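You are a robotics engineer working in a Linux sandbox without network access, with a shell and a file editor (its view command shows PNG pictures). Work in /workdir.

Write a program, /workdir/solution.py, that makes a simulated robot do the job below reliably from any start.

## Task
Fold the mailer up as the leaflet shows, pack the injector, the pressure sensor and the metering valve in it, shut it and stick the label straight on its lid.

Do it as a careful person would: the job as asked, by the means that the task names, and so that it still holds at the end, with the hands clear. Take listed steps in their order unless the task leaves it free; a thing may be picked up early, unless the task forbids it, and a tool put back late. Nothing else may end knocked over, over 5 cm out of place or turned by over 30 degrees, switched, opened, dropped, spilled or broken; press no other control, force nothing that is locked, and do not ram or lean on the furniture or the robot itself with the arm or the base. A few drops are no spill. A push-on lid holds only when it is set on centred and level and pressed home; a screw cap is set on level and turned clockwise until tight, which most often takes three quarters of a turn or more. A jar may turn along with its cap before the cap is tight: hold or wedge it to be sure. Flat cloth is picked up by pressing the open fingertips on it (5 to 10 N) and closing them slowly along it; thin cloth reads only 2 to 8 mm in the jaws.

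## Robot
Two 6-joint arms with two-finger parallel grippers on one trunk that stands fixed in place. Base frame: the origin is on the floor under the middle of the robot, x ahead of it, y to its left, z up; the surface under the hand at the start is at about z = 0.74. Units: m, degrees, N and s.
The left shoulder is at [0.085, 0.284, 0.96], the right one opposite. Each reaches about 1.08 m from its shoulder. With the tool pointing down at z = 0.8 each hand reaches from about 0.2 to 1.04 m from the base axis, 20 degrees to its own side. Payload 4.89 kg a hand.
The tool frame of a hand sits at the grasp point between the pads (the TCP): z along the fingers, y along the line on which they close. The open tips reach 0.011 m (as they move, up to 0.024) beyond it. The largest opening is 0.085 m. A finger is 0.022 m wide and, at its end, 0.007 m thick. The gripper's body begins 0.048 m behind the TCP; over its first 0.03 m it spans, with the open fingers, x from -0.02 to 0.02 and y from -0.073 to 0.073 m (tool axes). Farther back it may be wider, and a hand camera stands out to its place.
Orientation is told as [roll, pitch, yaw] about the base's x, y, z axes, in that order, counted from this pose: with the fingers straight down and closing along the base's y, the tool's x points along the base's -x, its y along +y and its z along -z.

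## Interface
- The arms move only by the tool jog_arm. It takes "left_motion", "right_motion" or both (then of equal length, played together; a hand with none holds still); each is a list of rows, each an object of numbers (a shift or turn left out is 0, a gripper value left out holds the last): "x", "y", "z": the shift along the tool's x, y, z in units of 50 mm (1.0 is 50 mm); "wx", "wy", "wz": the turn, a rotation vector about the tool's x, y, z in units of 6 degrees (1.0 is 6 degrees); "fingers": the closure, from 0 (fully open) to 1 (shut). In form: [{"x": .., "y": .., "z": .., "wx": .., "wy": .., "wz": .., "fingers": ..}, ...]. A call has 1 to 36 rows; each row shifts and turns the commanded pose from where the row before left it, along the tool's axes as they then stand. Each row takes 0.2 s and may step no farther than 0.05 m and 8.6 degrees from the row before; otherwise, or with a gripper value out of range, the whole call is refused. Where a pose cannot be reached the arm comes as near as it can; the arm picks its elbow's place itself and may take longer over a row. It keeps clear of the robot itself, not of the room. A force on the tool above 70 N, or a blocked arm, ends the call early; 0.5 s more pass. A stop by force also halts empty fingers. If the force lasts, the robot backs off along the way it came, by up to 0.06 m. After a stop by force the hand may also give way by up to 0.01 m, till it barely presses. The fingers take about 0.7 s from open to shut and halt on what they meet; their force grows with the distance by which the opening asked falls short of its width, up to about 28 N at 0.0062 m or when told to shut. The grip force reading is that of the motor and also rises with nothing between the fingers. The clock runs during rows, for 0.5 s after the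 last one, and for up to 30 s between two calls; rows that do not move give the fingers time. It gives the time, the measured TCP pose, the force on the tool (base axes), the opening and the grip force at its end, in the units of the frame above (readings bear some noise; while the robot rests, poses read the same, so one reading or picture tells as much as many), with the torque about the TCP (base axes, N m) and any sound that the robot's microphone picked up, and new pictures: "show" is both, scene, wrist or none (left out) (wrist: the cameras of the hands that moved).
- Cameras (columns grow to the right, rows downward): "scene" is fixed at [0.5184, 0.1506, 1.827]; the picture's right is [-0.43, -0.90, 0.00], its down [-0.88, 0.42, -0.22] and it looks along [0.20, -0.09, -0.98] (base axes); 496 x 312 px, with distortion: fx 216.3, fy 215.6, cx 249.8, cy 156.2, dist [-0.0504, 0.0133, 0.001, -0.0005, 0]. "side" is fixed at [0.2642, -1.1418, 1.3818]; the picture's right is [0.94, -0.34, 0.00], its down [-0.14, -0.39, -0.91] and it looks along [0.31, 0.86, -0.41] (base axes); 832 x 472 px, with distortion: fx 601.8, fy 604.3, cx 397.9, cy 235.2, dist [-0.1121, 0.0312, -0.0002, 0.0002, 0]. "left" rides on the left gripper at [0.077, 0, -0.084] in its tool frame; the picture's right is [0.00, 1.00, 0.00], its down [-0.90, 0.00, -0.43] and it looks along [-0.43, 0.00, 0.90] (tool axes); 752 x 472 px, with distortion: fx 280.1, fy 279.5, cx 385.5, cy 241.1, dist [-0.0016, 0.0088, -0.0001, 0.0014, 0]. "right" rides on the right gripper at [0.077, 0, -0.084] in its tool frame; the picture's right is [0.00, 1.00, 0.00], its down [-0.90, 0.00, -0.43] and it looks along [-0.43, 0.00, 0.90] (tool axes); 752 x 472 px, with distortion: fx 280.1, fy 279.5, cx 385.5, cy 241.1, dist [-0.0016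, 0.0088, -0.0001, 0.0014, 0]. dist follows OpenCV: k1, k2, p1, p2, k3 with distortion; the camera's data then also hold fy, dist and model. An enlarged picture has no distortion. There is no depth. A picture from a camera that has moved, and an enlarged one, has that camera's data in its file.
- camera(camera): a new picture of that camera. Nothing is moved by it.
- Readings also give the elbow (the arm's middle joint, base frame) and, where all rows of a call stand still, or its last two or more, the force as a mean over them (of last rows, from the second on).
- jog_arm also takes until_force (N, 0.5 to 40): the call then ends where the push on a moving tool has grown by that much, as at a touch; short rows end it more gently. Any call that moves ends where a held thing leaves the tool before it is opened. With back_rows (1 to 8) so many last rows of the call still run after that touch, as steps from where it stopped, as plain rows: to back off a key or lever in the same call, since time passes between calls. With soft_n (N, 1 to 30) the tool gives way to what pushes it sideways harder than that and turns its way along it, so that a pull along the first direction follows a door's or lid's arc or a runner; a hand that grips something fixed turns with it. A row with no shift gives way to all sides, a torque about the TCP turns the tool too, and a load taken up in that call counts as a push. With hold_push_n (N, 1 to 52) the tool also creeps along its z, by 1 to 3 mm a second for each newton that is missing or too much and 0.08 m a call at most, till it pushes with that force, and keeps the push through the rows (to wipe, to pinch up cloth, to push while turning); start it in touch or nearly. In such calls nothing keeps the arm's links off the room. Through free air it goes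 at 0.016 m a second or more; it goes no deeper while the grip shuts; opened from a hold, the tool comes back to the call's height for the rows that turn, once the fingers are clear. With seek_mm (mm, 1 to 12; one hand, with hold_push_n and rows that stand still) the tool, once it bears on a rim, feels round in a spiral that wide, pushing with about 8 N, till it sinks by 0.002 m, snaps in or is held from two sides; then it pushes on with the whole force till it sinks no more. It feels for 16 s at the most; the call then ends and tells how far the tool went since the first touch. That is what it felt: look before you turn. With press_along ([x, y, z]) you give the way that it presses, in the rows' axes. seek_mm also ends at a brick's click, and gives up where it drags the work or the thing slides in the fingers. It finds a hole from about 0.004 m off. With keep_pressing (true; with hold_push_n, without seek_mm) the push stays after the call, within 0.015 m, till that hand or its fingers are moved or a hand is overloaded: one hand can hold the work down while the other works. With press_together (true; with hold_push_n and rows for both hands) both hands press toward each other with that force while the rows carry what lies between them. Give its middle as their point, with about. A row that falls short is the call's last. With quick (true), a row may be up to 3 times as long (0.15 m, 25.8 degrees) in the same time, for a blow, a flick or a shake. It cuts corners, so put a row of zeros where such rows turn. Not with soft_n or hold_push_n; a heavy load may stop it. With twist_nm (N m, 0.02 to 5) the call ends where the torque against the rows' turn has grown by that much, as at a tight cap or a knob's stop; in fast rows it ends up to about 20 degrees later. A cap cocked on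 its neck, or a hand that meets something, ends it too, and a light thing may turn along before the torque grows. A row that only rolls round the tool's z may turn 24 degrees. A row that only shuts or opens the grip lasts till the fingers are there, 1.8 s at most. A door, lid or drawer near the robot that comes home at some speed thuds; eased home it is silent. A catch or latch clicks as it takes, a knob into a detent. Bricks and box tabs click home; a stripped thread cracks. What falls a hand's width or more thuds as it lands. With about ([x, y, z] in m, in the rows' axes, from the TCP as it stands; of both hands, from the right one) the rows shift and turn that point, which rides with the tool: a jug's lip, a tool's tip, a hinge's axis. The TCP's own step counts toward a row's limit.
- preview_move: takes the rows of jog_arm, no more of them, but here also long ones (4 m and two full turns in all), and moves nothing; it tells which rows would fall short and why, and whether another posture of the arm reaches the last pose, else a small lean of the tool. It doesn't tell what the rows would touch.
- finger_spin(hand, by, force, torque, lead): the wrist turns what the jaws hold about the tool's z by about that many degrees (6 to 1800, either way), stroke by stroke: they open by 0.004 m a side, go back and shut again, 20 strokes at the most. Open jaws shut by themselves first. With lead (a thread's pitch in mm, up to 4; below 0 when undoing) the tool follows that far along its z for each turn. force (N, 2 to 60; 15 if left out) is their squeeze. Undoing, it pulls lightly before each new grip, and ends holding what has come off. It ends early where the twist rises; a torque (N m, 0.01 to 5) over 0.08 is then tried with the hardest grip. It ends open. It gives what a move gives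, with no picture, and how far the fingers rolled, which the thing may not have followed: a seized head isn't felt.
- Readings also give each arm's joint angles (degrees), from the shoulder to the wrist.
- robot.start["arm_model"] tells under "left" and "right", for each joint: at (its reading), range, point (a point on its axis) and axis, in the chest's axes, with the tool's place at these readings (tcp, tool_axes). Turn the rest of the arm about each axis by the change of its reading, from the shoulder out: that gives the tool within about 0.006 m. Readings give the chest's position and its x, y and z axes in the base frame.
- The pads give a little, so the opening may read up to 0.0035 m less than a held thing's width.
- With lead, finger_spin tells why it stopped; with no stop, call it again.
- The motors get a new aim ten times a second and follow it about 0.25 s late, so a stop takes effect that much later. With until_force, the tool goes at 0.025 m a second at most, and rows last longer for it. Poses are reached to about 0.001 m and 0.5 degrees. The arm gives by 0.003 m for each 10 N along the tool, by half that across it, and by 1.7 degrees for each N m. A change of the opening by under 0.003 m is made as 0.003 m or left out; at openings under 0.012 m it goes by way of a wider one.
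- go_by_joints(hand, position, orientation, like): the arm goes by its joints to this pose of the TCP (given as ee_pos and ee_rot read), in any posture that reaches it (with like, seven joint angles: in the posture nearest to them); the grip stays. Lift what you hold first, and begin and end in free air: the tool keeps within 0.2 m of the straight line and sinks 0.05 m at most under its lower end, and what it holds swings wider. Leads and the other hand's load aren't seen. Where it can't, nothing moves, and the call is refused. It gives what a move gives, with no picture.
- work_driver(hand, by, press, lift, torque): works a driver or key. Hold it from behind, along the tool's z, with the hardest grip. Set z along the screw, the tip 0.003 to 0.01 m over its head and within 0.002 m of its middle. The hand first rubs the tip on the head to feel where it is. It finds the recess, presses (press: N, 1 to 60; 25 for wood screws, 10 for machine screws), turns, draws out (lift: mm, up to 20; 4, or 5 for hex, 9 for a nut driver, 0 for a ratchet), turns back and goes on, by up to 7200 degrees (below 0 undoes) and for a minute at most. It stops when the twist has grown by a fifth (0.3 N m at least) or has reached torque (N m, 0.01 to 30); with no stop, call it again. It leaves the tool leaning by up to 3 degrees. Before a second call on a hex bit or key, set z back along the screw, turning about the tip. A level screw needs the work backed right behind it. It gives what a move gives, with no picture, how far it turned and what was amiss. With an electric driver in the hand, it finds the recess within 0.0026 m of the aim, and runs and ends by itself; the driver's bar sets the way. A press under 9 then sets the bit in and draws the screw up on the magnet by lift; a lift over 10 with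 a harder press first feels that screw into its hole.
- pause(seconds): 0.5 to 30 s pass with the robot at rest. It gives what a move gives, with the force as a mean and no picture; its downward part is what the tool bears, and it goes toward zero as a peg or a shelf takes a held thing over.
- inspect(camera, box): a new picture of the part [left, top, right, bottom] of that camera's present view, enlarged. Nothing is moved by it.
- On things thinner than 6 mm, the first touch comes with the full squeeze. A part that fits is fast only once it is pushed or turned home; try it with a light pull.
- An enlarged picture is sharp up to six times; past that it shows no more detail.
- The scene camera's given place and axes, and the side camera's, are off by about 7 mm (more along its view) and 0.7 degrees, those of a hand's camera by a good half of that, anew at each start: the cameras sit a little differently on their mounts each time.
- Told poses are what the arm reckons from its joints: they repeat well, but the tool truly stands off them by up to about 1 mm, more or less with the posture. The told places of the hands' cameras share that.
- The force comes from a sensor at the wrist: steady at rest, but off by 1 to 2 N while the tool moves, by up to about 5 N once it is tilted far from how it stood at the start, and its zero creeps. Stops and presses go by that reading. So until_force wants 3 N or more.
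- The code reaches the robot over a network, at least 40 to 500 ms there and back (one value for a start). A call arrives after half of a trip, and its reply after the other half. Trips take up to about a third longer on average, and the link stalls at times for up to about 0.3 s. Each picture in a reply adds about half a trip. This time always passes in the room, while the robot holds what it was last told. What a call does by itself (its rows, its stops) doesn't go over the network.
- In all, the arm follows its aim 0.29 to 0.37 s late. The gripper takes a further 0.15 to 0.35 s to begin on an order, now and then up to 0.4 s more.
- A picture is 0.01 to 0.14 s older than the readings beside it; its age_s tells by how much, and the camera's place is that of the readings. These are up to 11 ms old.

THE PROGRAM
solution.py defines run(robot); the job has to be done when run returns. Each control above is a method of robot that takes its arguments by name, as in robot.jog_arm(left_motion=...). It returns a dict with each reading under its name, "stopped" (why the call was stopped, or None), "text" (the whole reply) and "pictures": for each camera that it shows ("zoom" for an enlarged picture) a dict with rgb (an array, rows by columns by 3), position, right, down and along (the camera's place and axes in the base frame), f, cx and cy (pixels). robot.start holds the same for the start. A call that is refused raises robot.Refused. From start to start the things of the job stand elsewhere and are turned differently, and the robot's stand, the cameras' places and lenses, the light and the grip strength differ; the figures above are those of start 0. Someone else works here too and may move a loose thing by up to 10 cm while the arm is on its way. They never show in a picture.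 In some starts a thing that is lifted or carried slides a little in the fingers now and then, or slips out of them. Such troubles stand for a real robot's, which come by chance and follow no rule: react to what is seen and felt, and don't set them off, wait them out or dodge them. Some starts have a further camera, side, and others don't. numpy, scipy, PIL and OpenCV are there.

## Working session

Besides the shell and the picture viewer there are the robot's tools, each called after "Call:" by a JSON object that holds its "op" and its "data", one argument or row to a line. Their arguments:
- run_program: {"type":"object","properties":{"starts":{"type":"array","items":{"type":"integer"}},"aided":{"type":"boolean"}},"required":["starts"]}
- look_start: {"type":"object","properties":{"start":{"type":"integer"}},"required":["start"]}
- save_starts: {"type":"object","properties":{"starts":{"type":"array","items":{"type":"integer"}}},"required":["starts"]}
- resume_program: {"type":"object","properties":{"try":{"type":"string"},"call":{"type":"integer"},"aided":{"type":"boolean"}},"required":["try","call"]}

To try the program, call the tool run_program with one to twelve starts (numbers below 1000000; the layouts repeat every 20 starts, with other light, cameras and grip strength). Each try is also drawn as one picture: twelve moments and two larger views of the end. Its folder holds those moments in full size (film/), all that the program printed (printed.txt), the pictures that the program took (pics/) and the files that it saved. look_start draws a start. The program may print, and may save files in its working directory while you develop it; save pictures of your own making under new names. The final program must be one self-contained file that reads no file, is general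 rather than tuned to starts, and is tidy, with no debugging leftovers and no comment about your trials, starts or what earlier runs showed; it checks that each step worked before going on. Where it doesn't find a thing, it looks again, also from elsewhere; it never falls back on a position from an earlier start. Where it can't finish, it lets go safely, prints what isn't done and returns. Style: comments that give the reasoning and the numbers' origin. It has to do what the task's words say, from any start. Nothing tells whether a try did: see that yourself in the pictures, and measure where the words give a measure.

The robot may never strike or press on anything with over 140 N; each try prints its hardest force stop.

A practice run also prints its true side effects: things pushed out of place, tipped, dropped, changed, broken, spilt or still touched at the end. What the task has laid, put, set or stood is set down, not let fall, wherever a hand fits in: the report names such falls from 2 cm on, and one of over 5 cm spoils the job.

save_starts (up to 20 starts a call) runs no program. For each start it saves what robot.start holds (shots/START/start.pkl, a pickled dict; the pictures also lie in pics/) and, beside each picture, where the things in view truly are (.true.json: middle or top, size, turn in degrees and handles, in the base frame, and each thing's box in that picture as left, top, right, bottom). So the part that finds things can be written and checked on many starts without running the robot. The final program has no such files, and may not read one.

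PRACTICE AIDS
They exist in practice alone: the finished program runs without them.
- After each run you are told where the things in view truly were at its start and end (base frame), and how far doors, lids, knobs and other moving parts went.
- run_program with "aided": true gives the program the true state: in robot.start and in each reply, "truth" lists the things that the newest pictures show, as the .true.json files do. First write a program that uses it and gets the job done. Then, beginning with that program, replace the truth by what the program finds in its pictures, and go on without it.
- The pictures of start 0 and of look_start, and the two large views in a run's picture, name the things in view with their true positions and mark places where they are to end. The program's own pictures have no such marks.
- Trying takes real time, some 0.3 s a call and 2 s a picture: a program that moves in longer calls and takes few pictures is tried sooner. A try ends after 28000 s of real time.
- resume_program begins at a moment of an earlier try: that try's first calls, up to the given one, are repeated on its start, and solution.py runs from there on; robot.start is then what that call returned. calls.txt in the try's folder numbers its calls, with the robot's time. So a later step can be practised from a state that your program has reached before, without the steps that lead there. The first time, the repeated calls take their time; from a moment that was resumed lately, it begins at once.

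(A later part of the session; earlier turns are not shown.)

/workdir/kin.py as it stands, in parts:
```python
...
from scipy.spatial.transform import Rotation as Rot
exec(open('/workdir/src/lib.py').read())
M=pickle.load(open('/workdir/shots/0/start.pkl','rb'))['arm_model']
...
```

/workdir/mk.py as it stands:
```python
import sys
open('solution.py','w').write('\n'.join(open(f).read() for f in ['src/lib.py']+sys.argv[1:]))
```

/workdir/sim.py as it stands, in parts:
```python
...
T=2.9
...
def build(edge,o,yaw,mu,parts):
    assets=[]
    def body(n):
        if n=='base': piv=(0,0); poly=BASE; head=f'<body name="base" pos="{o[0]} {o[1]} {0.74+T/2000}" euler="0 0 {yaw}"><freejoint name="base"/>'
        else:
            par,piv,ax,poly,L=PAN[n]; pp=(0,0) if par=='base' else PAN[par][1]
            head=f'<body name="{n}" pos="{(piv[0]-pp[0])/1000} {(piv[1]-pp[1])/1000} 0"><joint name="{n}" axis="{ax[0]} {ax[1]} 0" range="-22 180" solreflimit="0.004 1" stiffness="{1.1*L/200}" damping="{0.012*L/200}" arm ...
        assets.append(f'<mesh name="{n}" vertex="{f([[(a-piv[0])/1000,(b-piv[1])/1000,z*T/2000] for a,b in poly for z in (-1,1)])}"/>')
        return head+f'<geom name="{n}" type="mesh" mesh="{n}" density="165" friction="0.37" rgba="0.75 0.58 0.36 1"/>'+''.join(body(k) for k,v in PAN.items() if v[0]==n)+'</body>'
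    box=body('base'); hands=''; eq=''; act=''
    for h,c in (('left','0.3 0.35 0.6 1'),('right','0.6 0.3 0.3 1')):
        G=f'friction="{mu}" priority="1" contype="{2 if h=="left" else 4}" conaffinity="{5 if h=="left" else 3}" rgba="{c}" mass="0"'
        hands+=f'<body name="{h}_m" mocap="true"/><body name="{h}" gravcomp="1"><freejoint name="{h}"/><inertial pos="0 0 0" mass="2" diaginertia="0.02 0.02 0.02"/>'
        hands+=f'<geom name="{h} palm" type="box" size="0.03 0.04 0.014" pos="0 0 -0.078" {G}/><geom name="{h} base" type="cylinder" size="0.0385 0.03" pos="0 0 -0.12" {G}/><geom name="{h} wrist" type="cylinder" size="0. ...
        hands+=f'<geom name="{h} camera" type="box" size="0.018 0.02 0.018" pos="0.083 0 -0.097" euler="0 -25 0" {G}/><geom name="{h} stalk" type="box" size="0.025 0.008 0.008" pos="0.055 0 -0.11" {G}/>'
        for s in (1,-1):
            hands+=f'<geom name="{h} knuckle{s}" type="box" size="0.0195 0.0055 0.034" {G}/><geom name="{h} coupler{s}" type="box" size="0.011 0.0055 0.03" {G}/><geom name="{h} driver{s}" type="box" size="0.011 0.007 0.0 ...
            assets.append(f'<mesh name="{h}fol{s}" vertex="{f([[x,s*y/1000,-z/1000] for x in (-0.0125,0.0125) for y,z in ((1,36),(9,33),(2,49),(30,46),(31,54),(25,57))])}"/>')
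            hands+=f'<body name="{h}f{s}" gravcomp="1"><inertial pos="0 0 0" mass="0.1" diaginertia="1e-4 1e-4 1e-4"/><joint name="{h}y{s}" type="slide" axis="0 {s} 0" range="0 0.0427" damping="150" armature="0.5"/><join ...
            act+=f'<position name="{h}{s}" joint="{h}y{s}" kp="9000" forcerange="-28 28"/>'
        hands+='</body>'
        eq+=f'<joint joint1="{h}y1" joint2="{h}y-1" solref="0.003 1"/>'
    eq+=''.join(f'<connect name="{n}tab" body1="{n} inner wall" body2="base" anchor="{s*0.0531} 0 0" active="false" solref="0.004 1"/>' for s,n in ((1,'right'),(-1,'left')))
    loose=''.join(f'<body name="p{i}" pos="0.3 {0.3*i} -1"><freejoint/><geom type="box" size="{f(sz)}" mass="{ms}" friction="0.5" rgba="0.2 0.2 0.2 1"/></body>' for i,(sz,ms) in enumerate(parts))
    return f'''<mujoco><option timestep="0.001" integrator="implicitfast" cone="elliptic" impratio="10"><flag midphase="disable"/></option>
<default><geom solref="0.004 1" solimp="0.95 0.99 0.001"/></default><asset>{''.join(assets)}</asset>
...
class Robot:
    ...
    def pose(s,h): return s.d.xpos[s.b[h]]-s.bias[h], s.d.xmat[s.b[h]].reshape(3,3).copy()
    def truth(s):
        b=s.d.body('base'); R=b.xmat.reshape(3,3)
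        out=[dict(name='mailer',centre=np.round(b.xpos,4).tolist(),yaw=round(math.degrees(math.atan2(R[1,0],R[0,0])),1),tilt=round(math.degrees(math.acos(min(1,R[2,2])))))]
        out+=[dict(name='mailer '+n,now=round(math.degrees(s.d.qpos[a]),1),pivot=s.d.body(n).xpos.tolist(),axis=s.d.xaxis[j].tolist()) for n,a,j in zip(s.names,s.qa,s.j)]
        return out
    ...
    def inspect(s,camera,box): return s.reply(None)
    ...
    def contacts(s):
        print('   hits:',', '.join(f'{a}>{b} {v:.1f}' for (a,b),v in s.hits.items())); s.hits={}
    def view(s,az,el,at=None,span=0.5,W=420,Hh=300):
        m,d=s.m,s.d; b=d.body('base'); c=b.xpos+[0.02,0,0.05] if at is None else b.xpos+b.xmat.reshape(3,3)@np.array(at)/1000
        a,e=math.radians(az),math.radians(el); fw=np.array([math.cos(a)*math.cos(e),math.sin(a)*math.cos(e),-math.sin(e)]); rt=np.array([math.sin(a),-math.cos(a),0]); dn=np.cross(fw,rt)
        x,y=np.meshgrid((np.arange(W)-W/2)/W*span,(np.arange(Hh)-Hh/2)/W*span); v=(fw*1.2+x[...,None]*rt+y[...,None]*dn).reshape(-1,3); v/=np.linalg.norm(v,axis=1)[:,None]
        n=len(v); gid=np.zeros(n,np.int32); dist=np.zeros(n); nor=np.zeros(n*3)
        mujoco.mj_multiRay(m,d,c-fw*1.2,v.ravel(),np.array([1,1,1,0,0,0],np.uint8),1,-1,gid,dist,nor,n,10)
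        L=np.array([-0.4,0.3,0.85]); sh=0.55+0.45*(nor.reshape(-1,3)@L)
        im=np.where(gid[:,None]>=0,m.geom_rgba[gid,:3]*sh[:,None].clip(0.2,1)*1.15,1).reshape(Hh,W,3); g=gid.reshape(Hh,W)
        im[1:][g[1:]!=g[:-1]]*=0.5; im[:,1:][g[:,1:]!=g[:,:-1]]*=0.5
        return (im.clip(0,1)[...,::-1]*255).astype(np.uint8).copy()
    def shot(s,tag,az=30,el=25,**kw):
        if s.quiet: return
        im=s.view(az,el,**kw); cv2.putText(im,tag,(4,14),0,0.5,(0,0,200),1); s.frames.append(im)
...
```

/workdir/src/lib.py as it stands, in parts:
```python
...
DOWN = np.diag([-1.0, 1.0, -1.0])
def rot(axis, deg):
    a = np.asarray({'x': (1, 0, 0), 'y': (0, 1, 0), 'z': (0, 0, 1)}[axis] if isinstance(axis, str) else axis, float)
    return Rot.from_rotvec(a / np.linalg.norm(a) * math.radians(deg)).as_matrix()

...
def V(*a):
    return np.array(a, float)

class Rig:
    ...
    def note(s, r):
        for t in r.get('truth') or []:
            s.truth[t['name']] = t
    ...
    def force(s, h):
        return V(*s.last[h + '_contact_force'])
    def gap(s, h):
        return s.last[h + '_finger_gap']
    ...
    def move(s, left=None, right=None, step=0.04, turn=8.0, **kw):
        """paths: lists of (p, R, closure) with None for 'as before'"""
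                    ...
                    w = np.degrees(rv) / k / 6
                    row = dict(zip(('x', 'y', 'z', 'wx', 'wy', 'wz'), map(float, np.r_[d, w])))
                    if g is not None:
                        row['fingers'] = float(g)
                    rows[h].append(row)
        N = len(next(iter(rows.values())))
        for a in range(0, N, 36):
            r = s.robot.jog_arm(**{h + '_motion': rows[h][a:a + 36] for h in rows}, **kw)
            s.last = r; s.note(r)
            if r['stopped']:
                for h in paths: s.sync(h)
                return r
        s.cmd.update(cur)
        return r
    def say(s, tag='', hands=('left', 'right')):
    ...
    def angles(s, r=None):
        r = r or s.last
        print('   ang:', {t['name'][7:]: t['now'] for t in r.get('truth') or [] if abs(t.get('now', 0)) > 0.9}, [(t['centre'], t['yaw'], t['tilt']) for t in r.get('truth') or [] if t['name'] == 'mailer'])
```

View /workdir/v/wrist2.png

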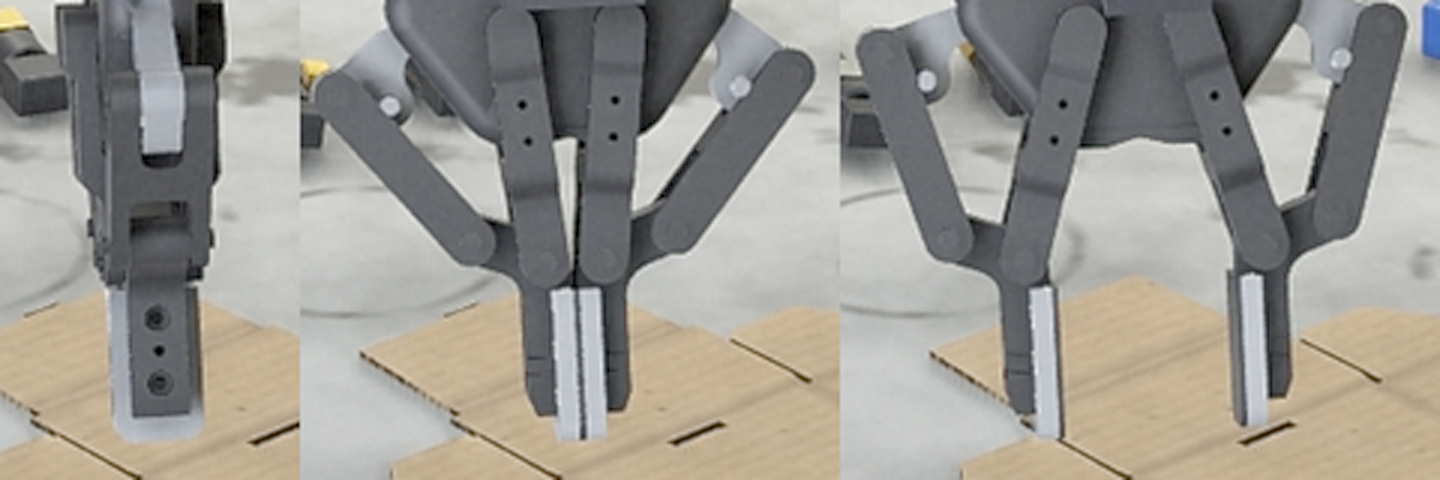

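```bash
cd /workdir
python3 - <<'E'
s=open('sim.py').read()
a=s.index("        hands+=f'<geom name=\"{h} palm\""); b=s.index("        for s in (1,-1):\n            hands+=f'<geom name=\"{h} knuckle")
s=s[:a]+'''        hands+=f'<geom name="{h} palm" type="box" size="0.013 0.03 0.025" pos="0 0 -0.076" {G}/><geom name="{h} base" type="cylinder" size="0.0385 0.024" pos="0 0 -0.124" {G}/><geom name="{h} wrist" type="cylinder" size="0.042 0.065" pos="0 0 -0.212" {G}/>'
        hands+=f'<geom name="{h} camera" type="box" size="0.013 0.013 0.013" pos="0.079 0 -0.095" euler="0 -25 0" {G}/><geom name="{h} stalk" type="box" size="0.02 0.005 0.005" pos="0.052 0 -0.11" euler="0 -30 0" {G}/><geom name="{h} extra" type="box" size="0.012 0.018 0.018" pos="-0.043 0 -0.102" {G}/>'
'''+s[b:]
s=s.replace("for x in (-0.0125,0.0125) for y,z in ((1,36),(9,33),(2,49),(30,46),(31,54),(25,57))]","for x in (-0.0075,0.0075) for y,z in ((6.5,6),(10.5,6),(13,12),(30,44),(31,50),(25,53),(2,46),(2,38))]")
open('sim.py','w').write(s)
E
cat > src/box.py <<'E'

SHUT, PAD_X, PAD_Y = 1.0, 11.0, 6.7
def sind(a): return math.sin(math.radians(a))
def cosd(a): return math.cos(math.radians(a))
def reach_of_tips(gap):
    return 10.5 + math.sqrt(57.5 ** 2 - (gap / 2 - 5.7) ** 2) - 44

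def tool(az=0, lean=0, spin=0):
    """tool axes in the box frame; az: where the wrist leans to (0 right, 90 back)"""
    return rot(V(-sind(az), cosd(az), 0), lean) @ rot('z', 90 + spin) @ DOWN

class Frame:
    def __init__(s, xy, yaw, z=0.74):
        s.o, s.yaw, s.B = V(xy[0], xy[1], z), yaw, rot('z', yaw)
    def world(s, p):
        return s.o + s.B @ np.asarray(p, float) / 1000
    def local(s, p):
        return s.B.T @ (np.asarray(p, float) - s.o) * 1000
    def at(s, p, T, gap=0.0, on=None):
        p = np.asarray(p, float)
        if on is not None:
            n = np.asarray(on, float)
            p = p + n * (PAD_X * abs(n @ T[:, 0]) + (PAD_Y + gap / 2) * abs(n @ T[:, 1]))
        return s.world(p - T[:, 2] * reach_of_tips(gap)), s.B @ T, 1 - gap / 85
UP = V(0, 0, 1)
def truth_frame(g):
    t = g.truth['mailer']
    return Frame(t['centre'], t['yaw'])
def dbg(g, tag, az=30, el=25, hands=('left', 'right'), **kw):
    g.say(tag, hands); g.angles()
    if hasattr(g.robot, 'shot'):
        g.robot.contacts(); g.robot.shot(tag, az, el, **kw)
def save(g, name):
    if hasattr(g.robot, 'save'): g.robot.save(name)
E
cat > src/walls.py <<'E'

def long_wall(side, angle, r, u):
    """point on the outer face of a long wall (side +1 back, -1 front) and that face's normal"""
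    d, n = V(0, side * cosd(angle), sind(angle)), V(0, side * sind(angle), -cosd(angle))
    return V(u, side * 49.2, 1.45) + r * d + 1.45 * n, n

def back_wall(g, b, edge):
    TR, TL = tool(-90, 40), tool(180, 50)
    tilt = 18
    def over(a, up=0):
        n = V(0, -sind(a), cosd(a))
        return b.at(V(0, edge, 0) + (edge + 78) * V(0, -cosd(a), -sind(a)) + (2.9 + up) * n, TR, on=n)
    g.move(right=[over(0, 80), over(0, 10)], left=[b.at((-190, 142, 120), TL), b.at((-190, 142, 70), TL)])
    g.move(right=[over(0)] + [over(a) for a in range(3, tilt + 1, 3)]); dbg(g, 'tilt')
    g.move(left=[b.at((-150, 142, 9), TL), b.at((-112, 142, 9), TL)]); dbg(g, 'under')
    TH = tool(-90, 58)
    g.move(right=[over(a) for a in range(tilt - 3, -1, -3)] + [over(0, 20), b.at((-20, 5, 25), TH, on=UP)]); dbg(g, 'rest')
    g.move(right=[b.at((-20, 5, 3), TH, on=UP), b.at((-20, 5, -4), TH, on=UP)], step=0.005); dbg(g, 'held')
    def push(a, u, r=97, T=TL):
        p, n = long_wall(1, a, r, u)
        return b.at(p, T, on=n)
    g.move(left=[b.at((-80, 142, 9), TL), push(30, -78), push(45, -78)]); dbg(g, '45')
    g.move(left=[push(a, -78) for a in (60, 75, 90)]); dbg(g, '90')
    g.move(left=[push(a, -78, r) for a, r in ((105, 90), (120, 80), (130, 70), (136, 65))]); dbg(g, '136')
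    g.move(left=[push(a, -78, 70) for a in (120, 100, 85)] + [b.at((-190, 70, 90), TL)]); dbg(g, 'off')

def run(robot):
    g = Rig(robot)
    back_wall(g, truth_frame(g), -20)
    save(g, 'back')
E
python3 mk.py src/box.py src/walls.py && python3 sim.py - "edge=0.55,o=(0.57,0)"
```

```text
[tilt] t=4.5 | L [0.712, 0.2082, 0.8252] [-50.0, 0.0, 0.0] e=[0.0, 0.0, -0.0] F=[0.0, 0.0, 0.0] g=-0.0015 | R [0.4774, -0.0, 0.747] [-0.0, -40.0, 0.0] e=[-0.0, 0.0, 0.1] F=[-0.0, -0.0, 0.5] g=-0.0015 
   ang: {'front wall': -1.2, 'back wall': -1.1} [([0.5687, 0.0, 0.7473], -90.0, 17)]
   hits: 
[under] t=5.6 | L [0.712, 0.1302, 0.7642] [-50.0, 0.0, 0.0] e=[0.0, 0.0, -0.0] F=[0.1, 0.2, -0.0] g=-0.0015 | R [0.4774, -0.0, 0.747] [-0.0, -40.0, 0.0] e=[-0.0, 0.0, 0.1] F=[-0.2, -0.0, 0.3] g=-0.0015 
   ang: {} [([0.5672, -0.0054, 0.7469], -92.9, 17)]
   hits: right pad>front wall 0.3, left follower>left lid wing 0.3
[rest] t=8.1 | L [0.712, 0.1302, 0.7642] [-50.0, 0.0, 0.0] e=[0.0, 0.0, -0.0] F=[0.0, 0.1, -0.2] g=-0.0015 | R [0.5549, 0.02, 0.7869] [0.0, -58.0, -0.0] e=[0.0, 0.0, 0.0] F=[0.0, 0.0, 0.0] g=-0.0015 
   ang: {'left lid wing': 1.2} [([0.5676, -0.0095, 0.7432], -95.7, 5)]
   hits: left follower>left lid wing 0.4, right pad>front wall 0.2, left pad>left lid wing 0.2
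[held] t=10.0 | L [0.712, 0.1303, 0.764] [-50.0, 0.0, 0.0] e=[0.0, 0.1, -0.2] F=[-0.1, 0.7, -1.1] g=-0.0015 | R [0.5549, 0.02, 0.7644] [-0.0, -58.7, 0.0] e=[0.0, 0.0, 6.5] F=[0.2, -0.1, 27.4] g=-0.0015 
   ang: {'back wall': 5.2, 'lid': 2.3, 'left lid wing': 7.4} [([0.5678, -0.0096, 0.7415], -95.7, 0)]
   hits: left pad>left lid wing 1.3, right pad>base 7.2
[45] t=11.1 | L [0.6969, 0.0962, 0.8162] [-50.0, 0.0, -0.0] e=[0.0, 0.0, 0.0] F=[0.0, 0.0, 0.0] g=-0.0015 | R [0.5544, 0.0191, 0.7644] [-0.3, -58.6, 0.1] e=[-0.5, -0.9, 6.5] F=[-1.8, -3.7, 27.7] g=-0.0015 
   ang: {'left lid wing': 27.2} [([0.5637, -0.0109, 0.7415], -101.5, 0)]
   hits: right pad>base 14.1, left pad>left lid wing 5.8, left follower>left lid wing 8.5
[90] t=12.2 | L [0.6317, 0.0962, 0.8537] [-50.0, 0.0, -0.0] e=[0.1, 0.0, 0.0] F=[0.0, 0.0, 0.0] g=-0.0015 | R [0.5546, 0.0195, 0.7644] [-0.2, -58.6, 0.1] e=[-0.3, -0.5, 6.5] F=[-0.9, -2.2, 27.8] g=-0.0015 
   ang: {'left lid wing': 27.0} [([0.5638, -0.0107, 0.7415], -101.5, 0)]
   hits: right pad>base 7.1
[136] t=13.5 | L [0.5813, 0.0962, 0.811] [-50.0, 0.0, -0.0] e=[-0.0, 0.0, -0.0] F=[0.0, 0.0, 0.0] g=-0.0015 | R [0.5547, 0.0197, 0.7644] [-0.1, -58.6, 0.0] e=[-0.2, -0.3, 6.5] F=[-0.5, -1.2, 27.6] g=-0.0015 
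   ang: {'left lid wing': 26.9} [([0.5639, -0.0106, 0.7415], -101.5, 0)]
   hits: right pad>base 7.1
[off] t=15.2 | L [0.64, 0.2082, 0.8452] [-50.0, -0.0, 0.0] e=[0.0, 0.0, -0.0] F=[0.0, 0.0, 0.0] g=-0.0015 | R [0.5548, 0.0199, 0.7644] [-0.0, -58.7, 0.0] e=[-0.1, -0.1, 6.5] F=[-0.2, -0.5, 27.6] g=-0.0015 
   ang: {'left lid wing': 26.9} [([0.5639, -0.0105, 0.7415], -101.5, 0)]
   hits: right pad>base 7.1
sim 15 s in 2 s
```

```bash
cd /workdir && python3 - <<'E'
s=open('src/box.py').read()
s=s.replace('''    def at(s, p, T, gap=0.0, on=None):
        p = np.asarray(p, float)
        if on is not None:
            n = np.asarray(on, float)
            p = p + n * (PAD_X * abs(n @ T[:, 0]) + (PAD_Y + gap / 2) * abs(n @ T[:, 1]))
''','''    def at(s, p, T, gap=0.0, on=None, finger=None):
        """finger: a direction that picks the one finger whose tip is meant"""
        p = np.asarray(p, float)
        half = PAD_Y + gap / 2 if finger is None else PAD_Y / 2
        if on is not None:
            n = np.asarray(on, float)
            p = p + n * (PAD_X * abs(n @ T[:, 0]) + half * abs(n @ T[:, 1]))
        if finger is not None:
            p = p - T[:, 1] * np.sign(T[:, 1] @ np.asarray(finger, float)) * (gap + PAD_Y) / 2
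''')
open('src/box.py','w').write(s)
E
cat > src/walls.py <<'E'

def long_wall(side, angle, r, u):
    """point on the outer face of a long wall (side +1 back, -1 front) and that face's normal"""
    d, n = V(0, side * cosd(angle), sind(angle)), V(0, side * sind(angle), -cosd(angle))
    return V(u, side * 49.2, 1.45) + r * d + 1.45 * n, n

def back_wall(g, b, edge):
    TR, TL, TB = tool(-90, 40), tool(180, 52), tool(158, 50, -18)
    tilt = 12
    def over(a, up=0):
        n = V(0, -sind(a), cosd(a))
        return b.at(V(-20, edge, 0) + (edge + 78) * V(0, -cosd(a), -sind(a)) + (2.9 + up) * n, TR, on=n)
    def scoop(u, z):
        return b.at((u, 211, z), TL, 85, on=UP, finger=-UP)
    g.move(right=[over(0, 80), over(0, 10)], left=[scoop(-115, 90), scoop(-115, 3)])
    g.move(right=[over(0)] + [over(a) for a in range(3, tilt + 1, 3)]); dbg(g, 'tilt')
    g.move(left=[scoop(-72, 3)]); dbg(g, 'under')
    TH = tool(-90, 58)
    g.move(right=[over(a) for a in range(tilt - 3, -1, -3)] + [over(0, 20), b.at((-20, 0, 25), TH, on=UP)]); dbg(g, 'rest')
    g.move(right=[b.at((-20, 0, 3), TH, on=UP), b.at((-20, 0, -4), TH, on=UP)], step=0.005); dbg(g, 'held')
    def lift(a):
        p, n = long_wall(1, a, 163, -72)
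        return b.at(p + n * 16 * cosd(a), TL, 85, on=n, finger=-UP)
    def push(a, r, u=-70, T=TB):
        p, n = long_wall(1, a, r, u)
        return b.at(p, T, on=n)
    g.move(left=[lift(a) for a in (15, 30, 45)]); dbg(g, '45')
    g.move(left=[lift(a) for a in (60, 75, 90)]); dbg(g, '90')
    g.move(left=[push(90, 165)]); dbg(g, 'shut')
    g.move(left=[push(92, 42)]); dbg(g, 'low')
    g.move(left=[push(a, 42) for a in (105, 120, 130, 140, 146)]); dbg(g, '146')
    g.move(left=[push(a, 42) for a in (130, 110, 90, 72)]); dbg(g, '72')
    g.move(left=[push(68, 42, -190)]); dbg(g, 'off')

def run(robot):
    g = Rig(robot)
    back_wall(g, truth_frame(g), -20)
    save(g, 'back')
E
python3 mk.py src/box.py src/walls.py && python3 sim.py - "edge=0.55,o=(0.57,0)" | grep -v '^\[' 
```

```text
   ang: {'front wall': -1.3, 'back wall': -1.1} [([0.5693, -0.0, 0.7453], -90.0, 11)]
   hits: 
   ang: {'front wall': -1.3, 'back wall': -1.1} [([0.5693, -0.0, 0.7453], -90.0, 11)]
   hits: 
   ang: {} [([0.5697, -0.0, 0.7433], -90.0, 5)]
   hits: left pad>tuck flap 0.2
   ang: {'back wall': 5.2, 'lid': 3.9} [([0.5699, -0.0, 0.7414], -90.0, 0)]
   hits: left pad>tuck flap 0.8, right pad>base 6.8
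   ang: {'back wall': 39.4, 'lid': 6.6, 'tuck flap': 1.1} [([0.5698, -0.0001, 0.7414], -90.1, 0)]
   hits: right pad>base 7.3, left pad>tuck flap 1.6
   ang: {'back wall': 85.0, 'lid': 6.9} [([0.5698, -0.0001, 0.7414], -90.0, 0)]
   hits: right pad>base 7.3, left pad>tuck flap 1.4
   ang: {'back wall': 71.5, 'lid': 25.9, 'tuck flap': 1.1} [([0.5699, -0.0, 0.7414], -89.9, 0)]
   hits: right pad>base 9.6, left pad>tuck flap 16.2
   ang: {'back wall': 90.4, 'lid': 13.9} [([0.5698, -0.0, 0.7414], -89.9, 0)]
   hits: right pad>base 7.5, left pad>tuck flap 1.1, left pad>lid 5.5, left pad>back wall 4.2
   ang: {'back wall': 139.0, 'lid': -7.5, 'tuck flap': -1.1, 'right back ear': -3.8, 'left back ear': -3.8} [([0.5684, 0.0002, 0.7413], -88.9, 0)]
   hits: right pad>base 10.0, left pad>back wall 12.7, right extra>tuck flap 2.0
   ang: {'back wall': 72.1, 'lid': 14.1} [([0.5686, 0.0002, 0.7414], -88.9, 0)]
   hits: right pad>base 8.7, left pad>back wall 10.3, right extra>tuck flap 1.2
   ang: {'back wall': 72.2, 'lid': 14.1} [([0.5688, 0.0002, 0.7414], -88.8, 0)]
   hits: right pad>base 7.4
sim 19 s in 3 s
```

View /workdir/v/sim.png

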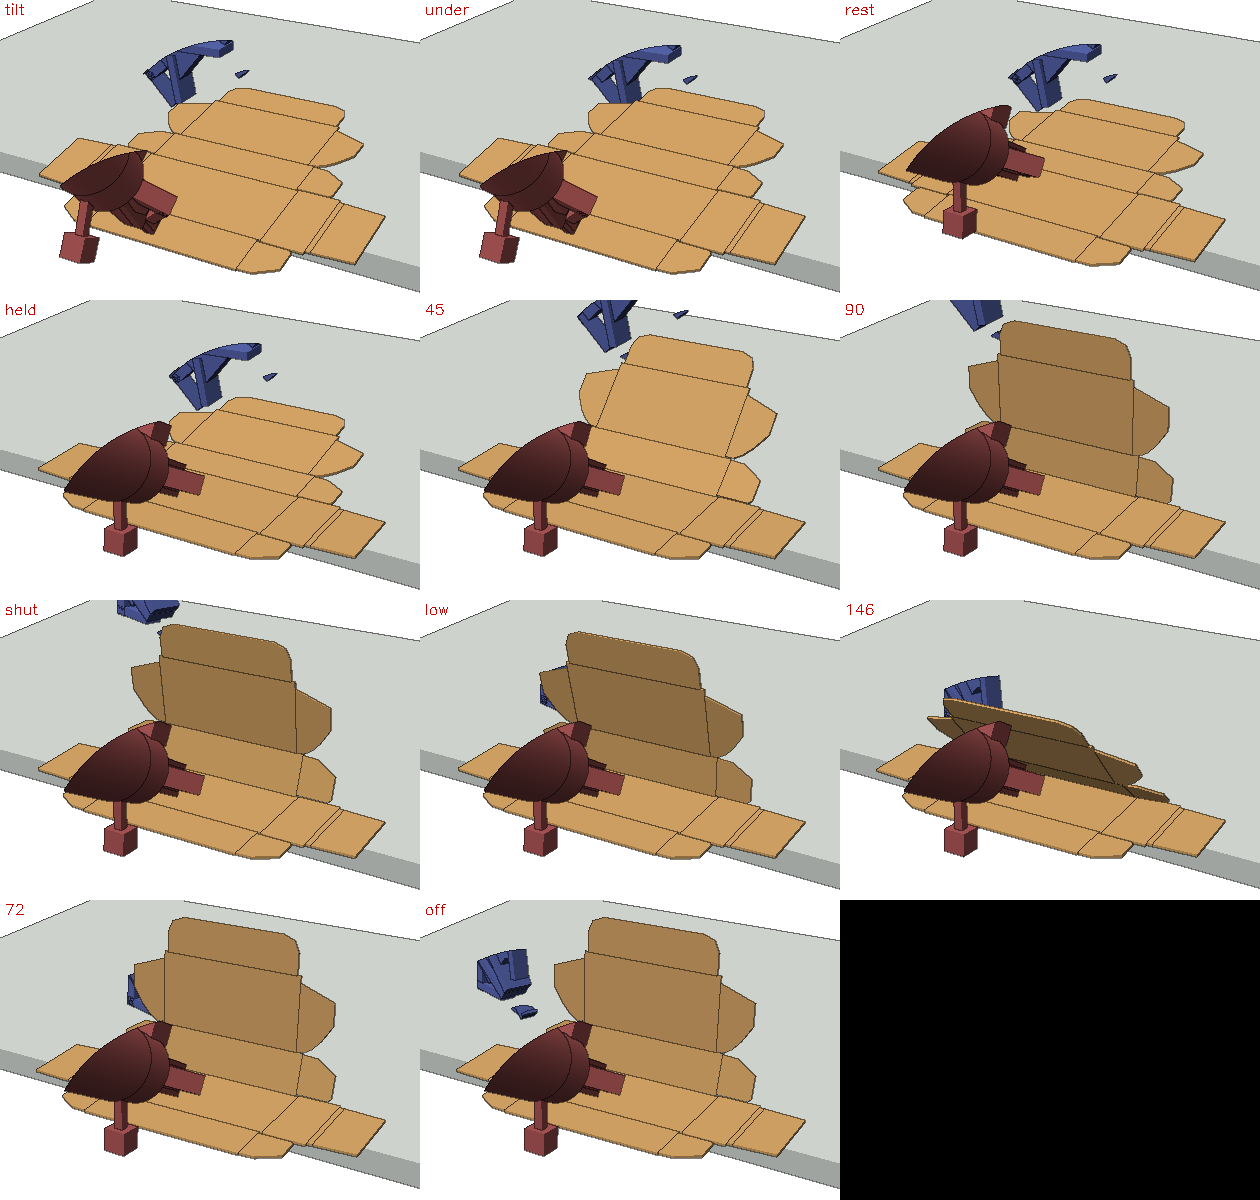

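```bash
cd /workdir && sed -i 's/<flag midphase="disable"\/>/<flag midphase="disable"\/>/; s/        n=len(v); gid=/        m.bvh_aabb[:,3:]=np.maximum(m.bvh_aabb[:,3:],0.4); n=len(v); gid=/' sim.py && cat > src/walls.py <<'E'

HAND = {1: 'right', -1: 'left'}
def long_wall(side, angle, r, u):
    """point on the outer face of a long wall (side +1 back, -1 front) and that face's normal"""
    d, n = V(0, side * cosd(angle), sind(angle)), V(0, side * sind(angle), -cosd(angle))
    return V(u, side * 49.2, 1.45) + r * d + 1.45 * n, n

def sided(s, az, lean, spin=0):
    return tool(az if s > 0 else 180 - az, lean, s * spin)

def park(b, s):
    return b.at((s * 170, -40, 190), sided(s, 0, 15))

def back_wall(g, b, edge):
    TR, TL, TB = tool(-90, 40), tool(180, 52), tool(160, 50, -22)
    tilt = 12
    def over(a, up=0):
        n = V(0, -sind(a), cosd(a))
        return b.at(V(-20, edge, 0) + (edge + 78) * V(0, -cosd(a), -sind(a)) + (2.9 + up) * n, TR, on=n)
    def scoop(u, z):
        return b.at((u, 211, z), TL, 85, on=UP, finger=-UP)
    g.move(right=[over(0, 110), over(0, 10)], left=[scoop(-115, 110), scoop(-115, 3)])
    g.move(right=[over(0)] + [over(a) for a in range(3, tilt + 1, 3)]); dbg(g, 'tilt', pic=0)
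    g.move(left=[scoop(-72, 3)])
    TH = tool(-90, 58)
    g.move(right=[over(a) for a in range(tilt - 3, -1, -3)] + [over(0, 20), b.at((-20, 0, 25), TH, on=UP), b.at((-20, 0, 8), TH, on=UP)]); dbg(g, 'rest', pic=0)
    g.move(right=[b.at((-20, 0, -4), TH, on=UP)], step=0.004); dbg(g, 'held')
    def lift(a, r=163, T=TL):
        p, n = long_wall(1, a, r, -72)
        return b.at(p + n * 16 * cosd(a), T, 85, on=n, finger=-UP)
    def push(a, r, u=-70, T=TB):
        p, n = long_wall(1, a, r, u)
        return b.at(p, T, on=n)
    g.move(left=[lift(a) for a in (15, 30, 45, 60, 75)] + [lift(90, 163, TB)]); dbg(g, '90', pic=0)
    g.move(left=[lift(92, 95, TB), (None, None, SHUT)]); dbg(g, 'shut', pic=0)
    g.move(left=[push(94, 42)] + [push(a, 42) for a in (105, 120, 130, 140, 146)]); dbg(g, '146')
    g.move(left=[push(a, 42) for a in (130, 110, 90, 72)] + [push(66, 42), push(66, 55, -175), b.at((-175, -10, 110), sided(-1, 0, 35))])
    g.move(right=[b.at((-20, 0, 15), TH, on=UP), b.at((20, -130, 70), tool(-90, 50))]); dbg(g, 'off', pic=0)

def hold(g, b, s, u, v=15, lean=35):
    T = sided(s, 0, lean)
    g.move(**{HAND[s]: [b.at((s * u, v, 100), T, on=UP), b.at((s * u, v, 8), T, on=UP)]})
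    g.move(**{HAND[s]: [b.at((s * u, v, -4), T, on=UP)]}, step=0.004)

def unhold(g, b, s):
    p, R = g.cmd[HAND[s]]
    g.move(**{HAND[s]: [(p + V(0, 0, 0.015),), (p + V(0, 0, 0.1),), park(b, s)]})

def front_wall(g, b):
    hold(g, b, -1, 45, 20)
    def push(a, lean, r=40):
        p, n = long_wall(-1, a, r, 20)
        return b.at(p, tool(-90, lean), on=n)
    T = tool(-90, 55)
    g.move(right=[b.at((20, -135, -25), T), b.at((20, -86, -25), T)] + [push(a, 55) for a in (0, 20, 40, 60, 80)] +
           [push(100, 45), push(120, 35), push(135, 30, 42), push(146, 30, 44)]); dbg(g, 'front')
    g.move(right=[push(a, 30, 42) for a in (125, 100, 75)] + [b.at((20, -95, 70), tool(-90, 30))]); dbg(g, 'front off', pic=0)

def ear_point(s, side, wall, fold, rho=30, h=16):
    hinge, n = long_wall(side, wall, h, s * 100.2)
    e, m = V(s, 0, 0) * cosd(fold) - n * sind(fold), V(s, 0, 0) * sind(fold) + n * cosd(fold)
    return hinge - 1.45 * n + rho * e + 1.45 * m, m

def ears(g, b, s):
    h = HAND[s]
    def at(side, wall, fold, T, off=0, **kw):
        p, m = ear_point(s, side, wall, fold, **kw)
        return b.at(p + m * off, T, on=m)
    T = tool()
    g.move(**{h: [b.at((s * 130, -90, 90), T), b.at((s * 130, -88, 15), T)] +
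              [at(-1, w, f, T) for w, f in ((80, 10), (80, 40), (78, 70), (76, 100), (72, 130), (68, 155), (62, 175))]}); dbg(g, 'front ear', 60 * s + 180, 50, at=(s * 90, 0, 30), span=0.3)
    g.move(**{h: [at(-1, 76, 150, T, 8), b.at((s * 70, -15, 75), T)]})
    T0, T1 = sided(s, 0, 48), sided(s, -70, 15)
    g.move(**{h: [b.at((s * 170, 0, 75), T0), b.at((s * 170, 88, 40), T0), b.at((s * 128, 86, 18), T0)] +
              [at(1, w, f, T_) for w, f, T_ in ((76, 10, T0), (76, 40, T0), (74, 70, sided(s, -20, 40)), (72, 100, sided(s, -40, 25)), (70, 130, T1), (66, 155, T1), (60, 175, T1))]}); dbg(g, 'back ear', 60 * s, 50, at=(s * 90, 0, 30), span=0.3)
    g.move(**{h: [at(1, 74, 150, T1, 8), b.at((s * 70, 10, 85), T1)]}); dbg(g, 'ears done', pic=0)

def run(robot):
    g = Rig(robot)
    back_wall(g, truth_frame(g), -15)
    front_wall(g, truth_frame(g))
    save(g, 'walls')
    b = truth_frame(g)
    ears(g, b, 1)
    unhold(g, b, -1)
    hold(g, b, 1, 20, 0, 20)
    ears(g, truth_frame(g), -1)
    save(g, 'ears')
E
python3 - <<'E'
s=open('/workdir/src/box.py').read()
a=s.index('def dbg'); b=s.index('def save')
s=s[:a]+'''def dbg(g, tag, az=30, el=25, pic=1, **kw):
    r = g.last
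    short = lambda n: ''.join(w[0] for w in n.split()[1:]) if n.count(' ') > 1 else n[7:]
    ang = ' '.join(f"{short(t['name'])}={t['now']:.0f}" for t in r.get('truth') or [] if abs(t.get('now', 0)) > 1.5)
    box = [f"({t['centre'][0]:.3f} {t['centre'][1]:.3f} {t['yaw']} t{t['tilt']})" for t in r.get('truth') or [] if t['name'] == 'mailer']
    hands = ' '.join(f"{h[0].upper()} F{np.round(g.force(h)).astype(int).tolist()} e{np.linalg.norm(g.pose(h)[0] - g.cmd[h][0]) * 1000:.0f} g{g.gap(h) * 1000:.0f}" for h in ('left', 'right'))
    print(f"[{tag}] t={r['clock']:.0f} {ang} {''.join(box)} {hands}")
    if hasattr(g.robot, 'shot'):
        g.robot.contacts()
        if pic: g.robot.shot(tag, az, el, **kw)
    elif pic == 2:
        c = g.robot.start['pictures'].get('side') or SIDE
        b = truth_frame(g); p = b.world(kw.get('at', (0, 0, 50))) - V(*c['position']); z = p @ c['along']
        x, y, w = c['f'] * (p @ c['right']) / z + c['cx'], c['f'] * (p @ c['down']) / z + c['cy'], kw.get('span', 0.5) / z * c['f'] / 2
        g.robot.inspect(camera='side', box=[int(x - w), int(y - w * 0.63), int(x + w), int(y + w * 0.63)])
'''+s[b:]
open('/workdir/src/box.py','w').write(s)
s=open('/workdir/src/lib.py').read()
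s=s.replace('''            s.last = r; s.note(r)
''','''            s.last = r; s.note(r)
            extra = [l[:200] for l in r['text'].split('\\n') if not l.startswith(('left_', 'right_', 'chest', 'clock', 'left joints', 'right joints'))]
            if extra: print('   >>', extra)
            elif r['stopped']: print('   >>', r['stopped'])
''')
open('/workdir/src/lib.py','w').write(s)
s=open('/workdir/sim.py').read()
s=s.replace("print('   hits:',', '.join(f'{a}>{b} {v:.1f}' for (a,b),v in s.hits.items())); s.hits={}","sh=lambda n:''.join(w[0] for w in n.split()) if ' ' in n else n\n        if s.hits and not s.quiet: print('      ',', '.join(f'{a[0].upper()}{a.split()[1]}>{sh(b)} {v:.1f}' for (a,b),v in s.hits.items()))\n        s.hits={}")
open('/workdir/sim.py','w').write(s)
E
python3 mk.py src/box.py src/walls.py && python3 sim.py - "edge=0.55,o=(0.565,0)"
```

```text
[tilt] t=4  (0.564 -0.000 -90.0 t11) L F[0, 0, 0] e0 g85 R F[0, 0, 0] e0 g-2
[rest] t=8  (0.565 -0.000 -90.0 t5) L F[0, 0, 0] e0 g85 R F[0, 0, 0] e0 g-2
[held] t=9 bw=5 lid=4 (0.565 -0.000 -90.0 t0) L F[0, 0, -1] e0 g85 R F[0, 0, 27] e6 g-2
       Rpad>base 6.8, Lpad>tf 0.7
[90] t=12 bw=85 lid=7 (0.565 -0.000 -90.0 t0) L F[1, 0, 0] e0 g85 R F[0, 0, 28] e6 g-2
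       Rpad>base 7.2, Lpad>tf 1.4
[shut] t=14 bw=68 lid=50 tf=-8 (0.565 -0.000 -89.9 t0) L F[1, 0, 1] e0 g-2 R F[-1, 0, 28] e6 g-2
       Rpad>base 7.3, Lpad>tf 18.8, Lpad>lid 7.1
[146] t=16 bw=139 lid=-6 tf=-10 rbe=-4 lbe=-4 (0.563 0.001 -89.0 t0) L F[4, 0, 13] e3 g-2 R F[-5, 0, 30] e6 g-2
       Rpad>base 8.3, Lpad>lid 13.9, Lpad>bw 12.8, Rextra>tf 1.9
[off] t=20 bw=72 lid=34 tf=-8 (0.563 0.001 -88.9 t0) L F[0, 0, 0] e0 g-2 R F[0, 0, 0] e0 g-2
       Rpad>base 7.4, Lpad>bw 10.5, Rextra>tf 1.3
[front] t=27 fw=142 bw=54 lid=63 tf=-8 rfe=-5 lfe=-5 llw=25 (0.565 -0.001 -88.9 t0) L F[0, 3, 24] e6 g-2 R F[-3, 0, 8] e2 g-2
       Lbase>llw 5.5, Lextra>llw 2.0, Lpad>base 21.4, Lbase>lid 4.0, Rpad>fw 4.6, Lpalm>llw 1.9
[front off] t=28 fw=74 bw=55 lid=62 tf=-8 llw=25 (0.565 -0.002 -89.0 t0) L F[0, 3, 25] e6 g-2 R F[0, 0, 0] e0 g-2
       Lpad>base 24.6, Rpad>fw 3.5, Lpalm>llw 1.5, Lbase>llw 4.9, Lextra>llw 1.9
[front ear] t=31 fw=80 bw=52 lid=70 tf=-8 rfe=9 llw=18 (0.583 -0.002 -80.4 t0) L F[0, 6, 26] e6 g-2 R F[0, 0, 0] e0 g-2
       Lpad>base 23.0, Lpalm>llw 6.9, Lbase>llw 9.1, Lextra>llw 6.4, Rpad>rfe 21.2, Rfollower>rfe 5.2, Rfollower>fw 4.8, Rpad>fw 10.5
[back ear] t=37 fw=74 bw=46 lid=77 tf=-16 rfe=9 llw=12 (0.594 -0.001 -73.8 t0) L F[3, 8, 22] e6 g-2 R F[-2, -1, 0] e1 g-2
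       Lpad>base 22.9, Rpad>fw 7.0, Lpalm>llw 5.0, Lbase>llw 6.2, Lextra>llw 7.0, Rextra>tf 20.9, Lextra>lid 4.8, Lbase>tf 7.0
[ears done] t=38 fw=74 bw=48 lid=75 tf=-8 rfe=9 llw=13 (0.593 -0.002 -74.5 t0) L F[-1, 5, 27] e6 g-2 R F[0, 0, 0] e0 g-2
       Lpad>base 24.2, Lextra>lid 1.8, Rextra>tf 0.5, Lpalm>llw 4.0, Lbase>llw 4.7, Lextra>llw 2.7
[front ear] t=46 fw=58 bw=73 lid=37 tf=-8 rfe=9 lfe=174 llw=10 (0.590 -0.009 -81.9 t0) L F[4, 9, 5] e3 g-2 R F[-1, -11, 22] e6 g-2
       Lpad>base 7.5, Lpalm>llw 3.0, Lbase>llw 3.6, Lextra>llw 2.1, Rpad>base 34.5, Lpad>lfe 3.1, Rknuckle>fw 4.9, Lfollower>lfe 5.6, Lextra>tf 19.7, Rextra>tf 4.8, Ldriver>rd 14.6, Rdriver>ld 14.6
[back ear] t=53 fw=74 bw=63 lid=48 tf=-8 rfe=9 lfe=91 lbe=129 llw=10 (0.594 -0.015 -87.6 t0) L F[-2, 8, -2] e2 g-2 R F[6, -7, 23] e6 g-2
       Rpad>base 28.7, Lpad>lfe 2.1, Lextra>tf 12.5, Lpad>lbe 2.9, Lfollower>lbe 1.4, Lbase>tf 0.3, Lextra>lid 0.3
[ears done] t=54 fw=74 bw=73 lid=37 tf=-8 rfe=9 lfe=91 lbe=69 llw=10 (0.594 -0.014 -87.7 t0) L F[0, 0, 0] e0 g-2 R F[1, -2, 26] e6 g-2
       Rpad>base 23.8, Lextra>lid 1.6, Lextra>tf 2.4, Lfollower>lbe 1.0
sim 54 s in 7 s
```

View /workdir/v/sim.png

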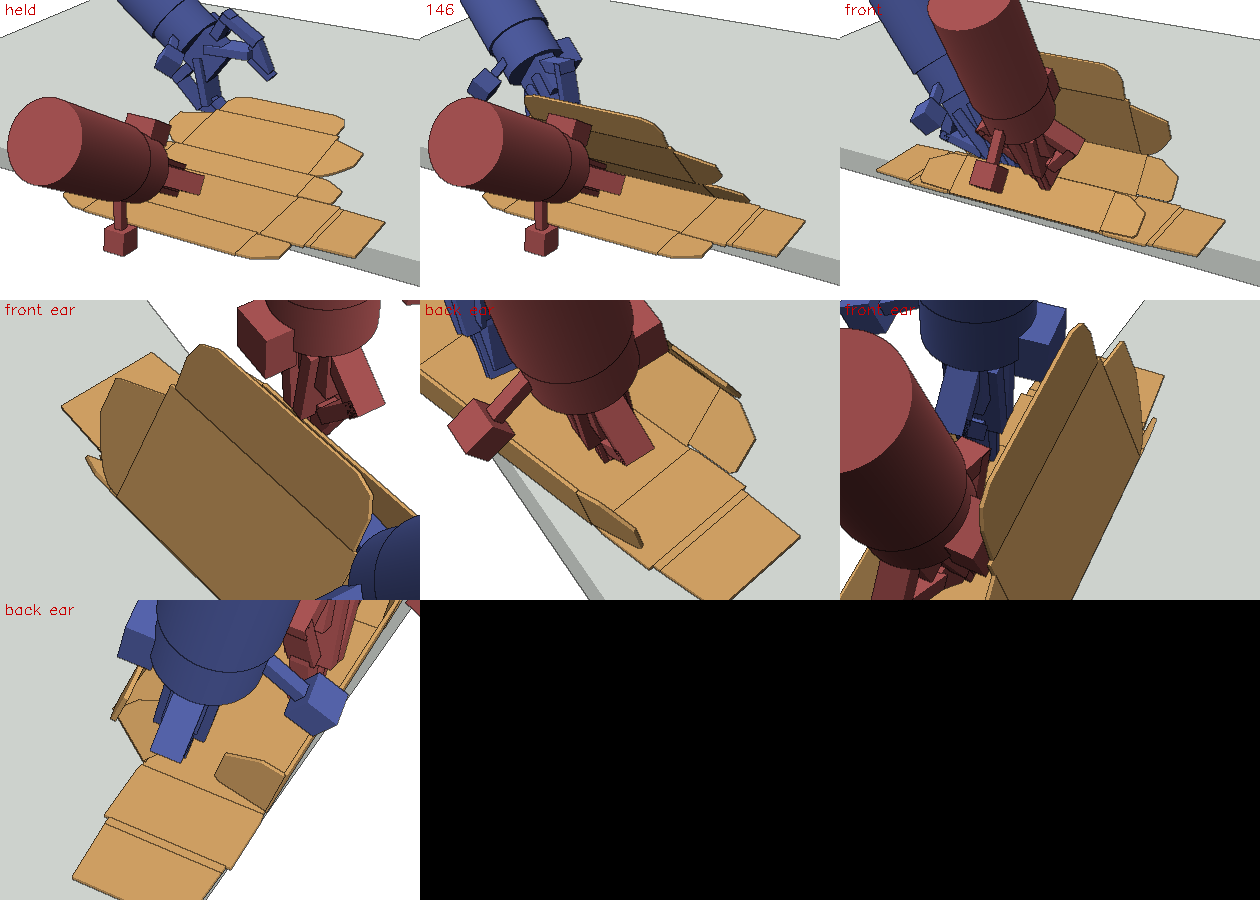

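```bash
cd /workdir && sed -i 's/tool(160, 50, -22)/tool(160, 50, 4)/' src/walls.py && python3 mk.py src/box.py src/walls.py && python3 sim.py - "edge=0.55,o=(0.565,0)" | tail -n +5
```

```text
[90] t=12 bw=85 lid=7 (0.565 -0.000 -90.0 t0) L F[1, 0, 0] e0 g85 R F[0, 0, 25] e6 g-2
       Rpad>base 7.2, Lpad>tf 1.4
[shut] t=14 bw=86 lid=6 (0.565 -0.000 -90.0 t0) L F[1, 0, 1] e0 g-2 R F[-1, 0, 28] e6 g-2
       Rpad>base 7.2, Lpad>tf 1.3, Lpad>lid 2.3
[146] t=16 bw=140 lid=-9 rbe=-4 lbe=-4 (0.564 0.000 -89.4 t0) L F[3, 0, 12] e3 g-2 R F[-4, 0, 28] e6 g-2
       Rpad>base 8.2, Lpad>lid 4.2, Lpad>bw 11.9, Rextra>tf 1.3
[off] t=20 bw=71 (0.564 0.000 -89.3 t0) L F[0, 0, 0] e0 g-2 R F[0, 0, 0] e0 g-2
       Rpad>base 12.0, Lpad>bw 8.8, Rextra>tf 0.8, Lknuckle>llw 0.9
[front] t=27 fw=142 bw=71 rfe=-5 lfe=-5 (0.566 -0.000 -88.2 t0) L F[2, -1, 25] e6 g-2 R F[-4, 1, 8] e2 g-2
       Lpad>base 20.2, Rpad>fw 4.7
[front off] t=28 fw=74 bw=71 (0.566 -0.000 -88.1 t0) L F[0, 0, 26] e6 g-2 R F[0, 0, 0] e0 g-2
       Lpad>base 14.8, Rpad>fw 3.8
[front ear] t=31 fw=78 bw=68 rfe=8 (0.583 0.003 -77.0 t0) L F[3, 0, 26] e6 g-2 R F[0, 0, 0] e0 g-2
       Lpad>base 24.5, Rpad>rfe 11.4, Rfollower>rfe 5.9, Rfollower>fw 2.5, Lextra>llw 1.5, Rpad>fw 12.5
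[back ear] t=37 fw=74 bw=68 rfe=8 (0.583 0.002 -76.2 t0) L F[0, -3, 27] e6 g-2 R F[0, 0, 0] e0 g-2
       Lpad>base 23.5, Lextra>llw 1.2, Rpad>fw 6.0
[ears done] t=38 fw=73 bw=68 rfe=8 (0.583 0.002 -76.2 t0) L F[0, -3, 27] e6 g-2 R F[0, 0, 0] e0 g-2
       Lpad>base 14.3, Lextra>llw 1.5
[front ear] t=47 fw=60 bw=72 rfe=8 lfe=177 (0.585 0.002 -77.5 t0) L F[2, 1, 0] e1 g-2 R F[1, 0, 26] e6 g-2
       Lpad>base 5.8, Lextra>llw 0.2, Rpad>base 22.5, Lpad>lfe 2.6, Lfollower>lfe 8.3, Rknuckle>fw 4.5
[back ear] t=53 fw=74 bw=59 rfe=8 lfe=93 lbe=169 (0.584 0.002 -77.4 t0) L F[-2, 0, 0] e1 g-2 R F[0, -1, 24] e6 g-2
       Rpad>base 24.9, Lpad>lfe 1.8, Lpad>lbe 2.1, Lfollower>lbe 1.8
[ears done] t=54 fw=73 bw=72 rfe=8 lfe=93 lbe=89 (0.584 0.002 -77.4 t0) L F[0, 0, 0] e0 g-2 R F[0, 0, 26] e6 g-2
       Rpad>base 16.0, Lpad>lbe 1.9
sim 54 s in 6 s
```

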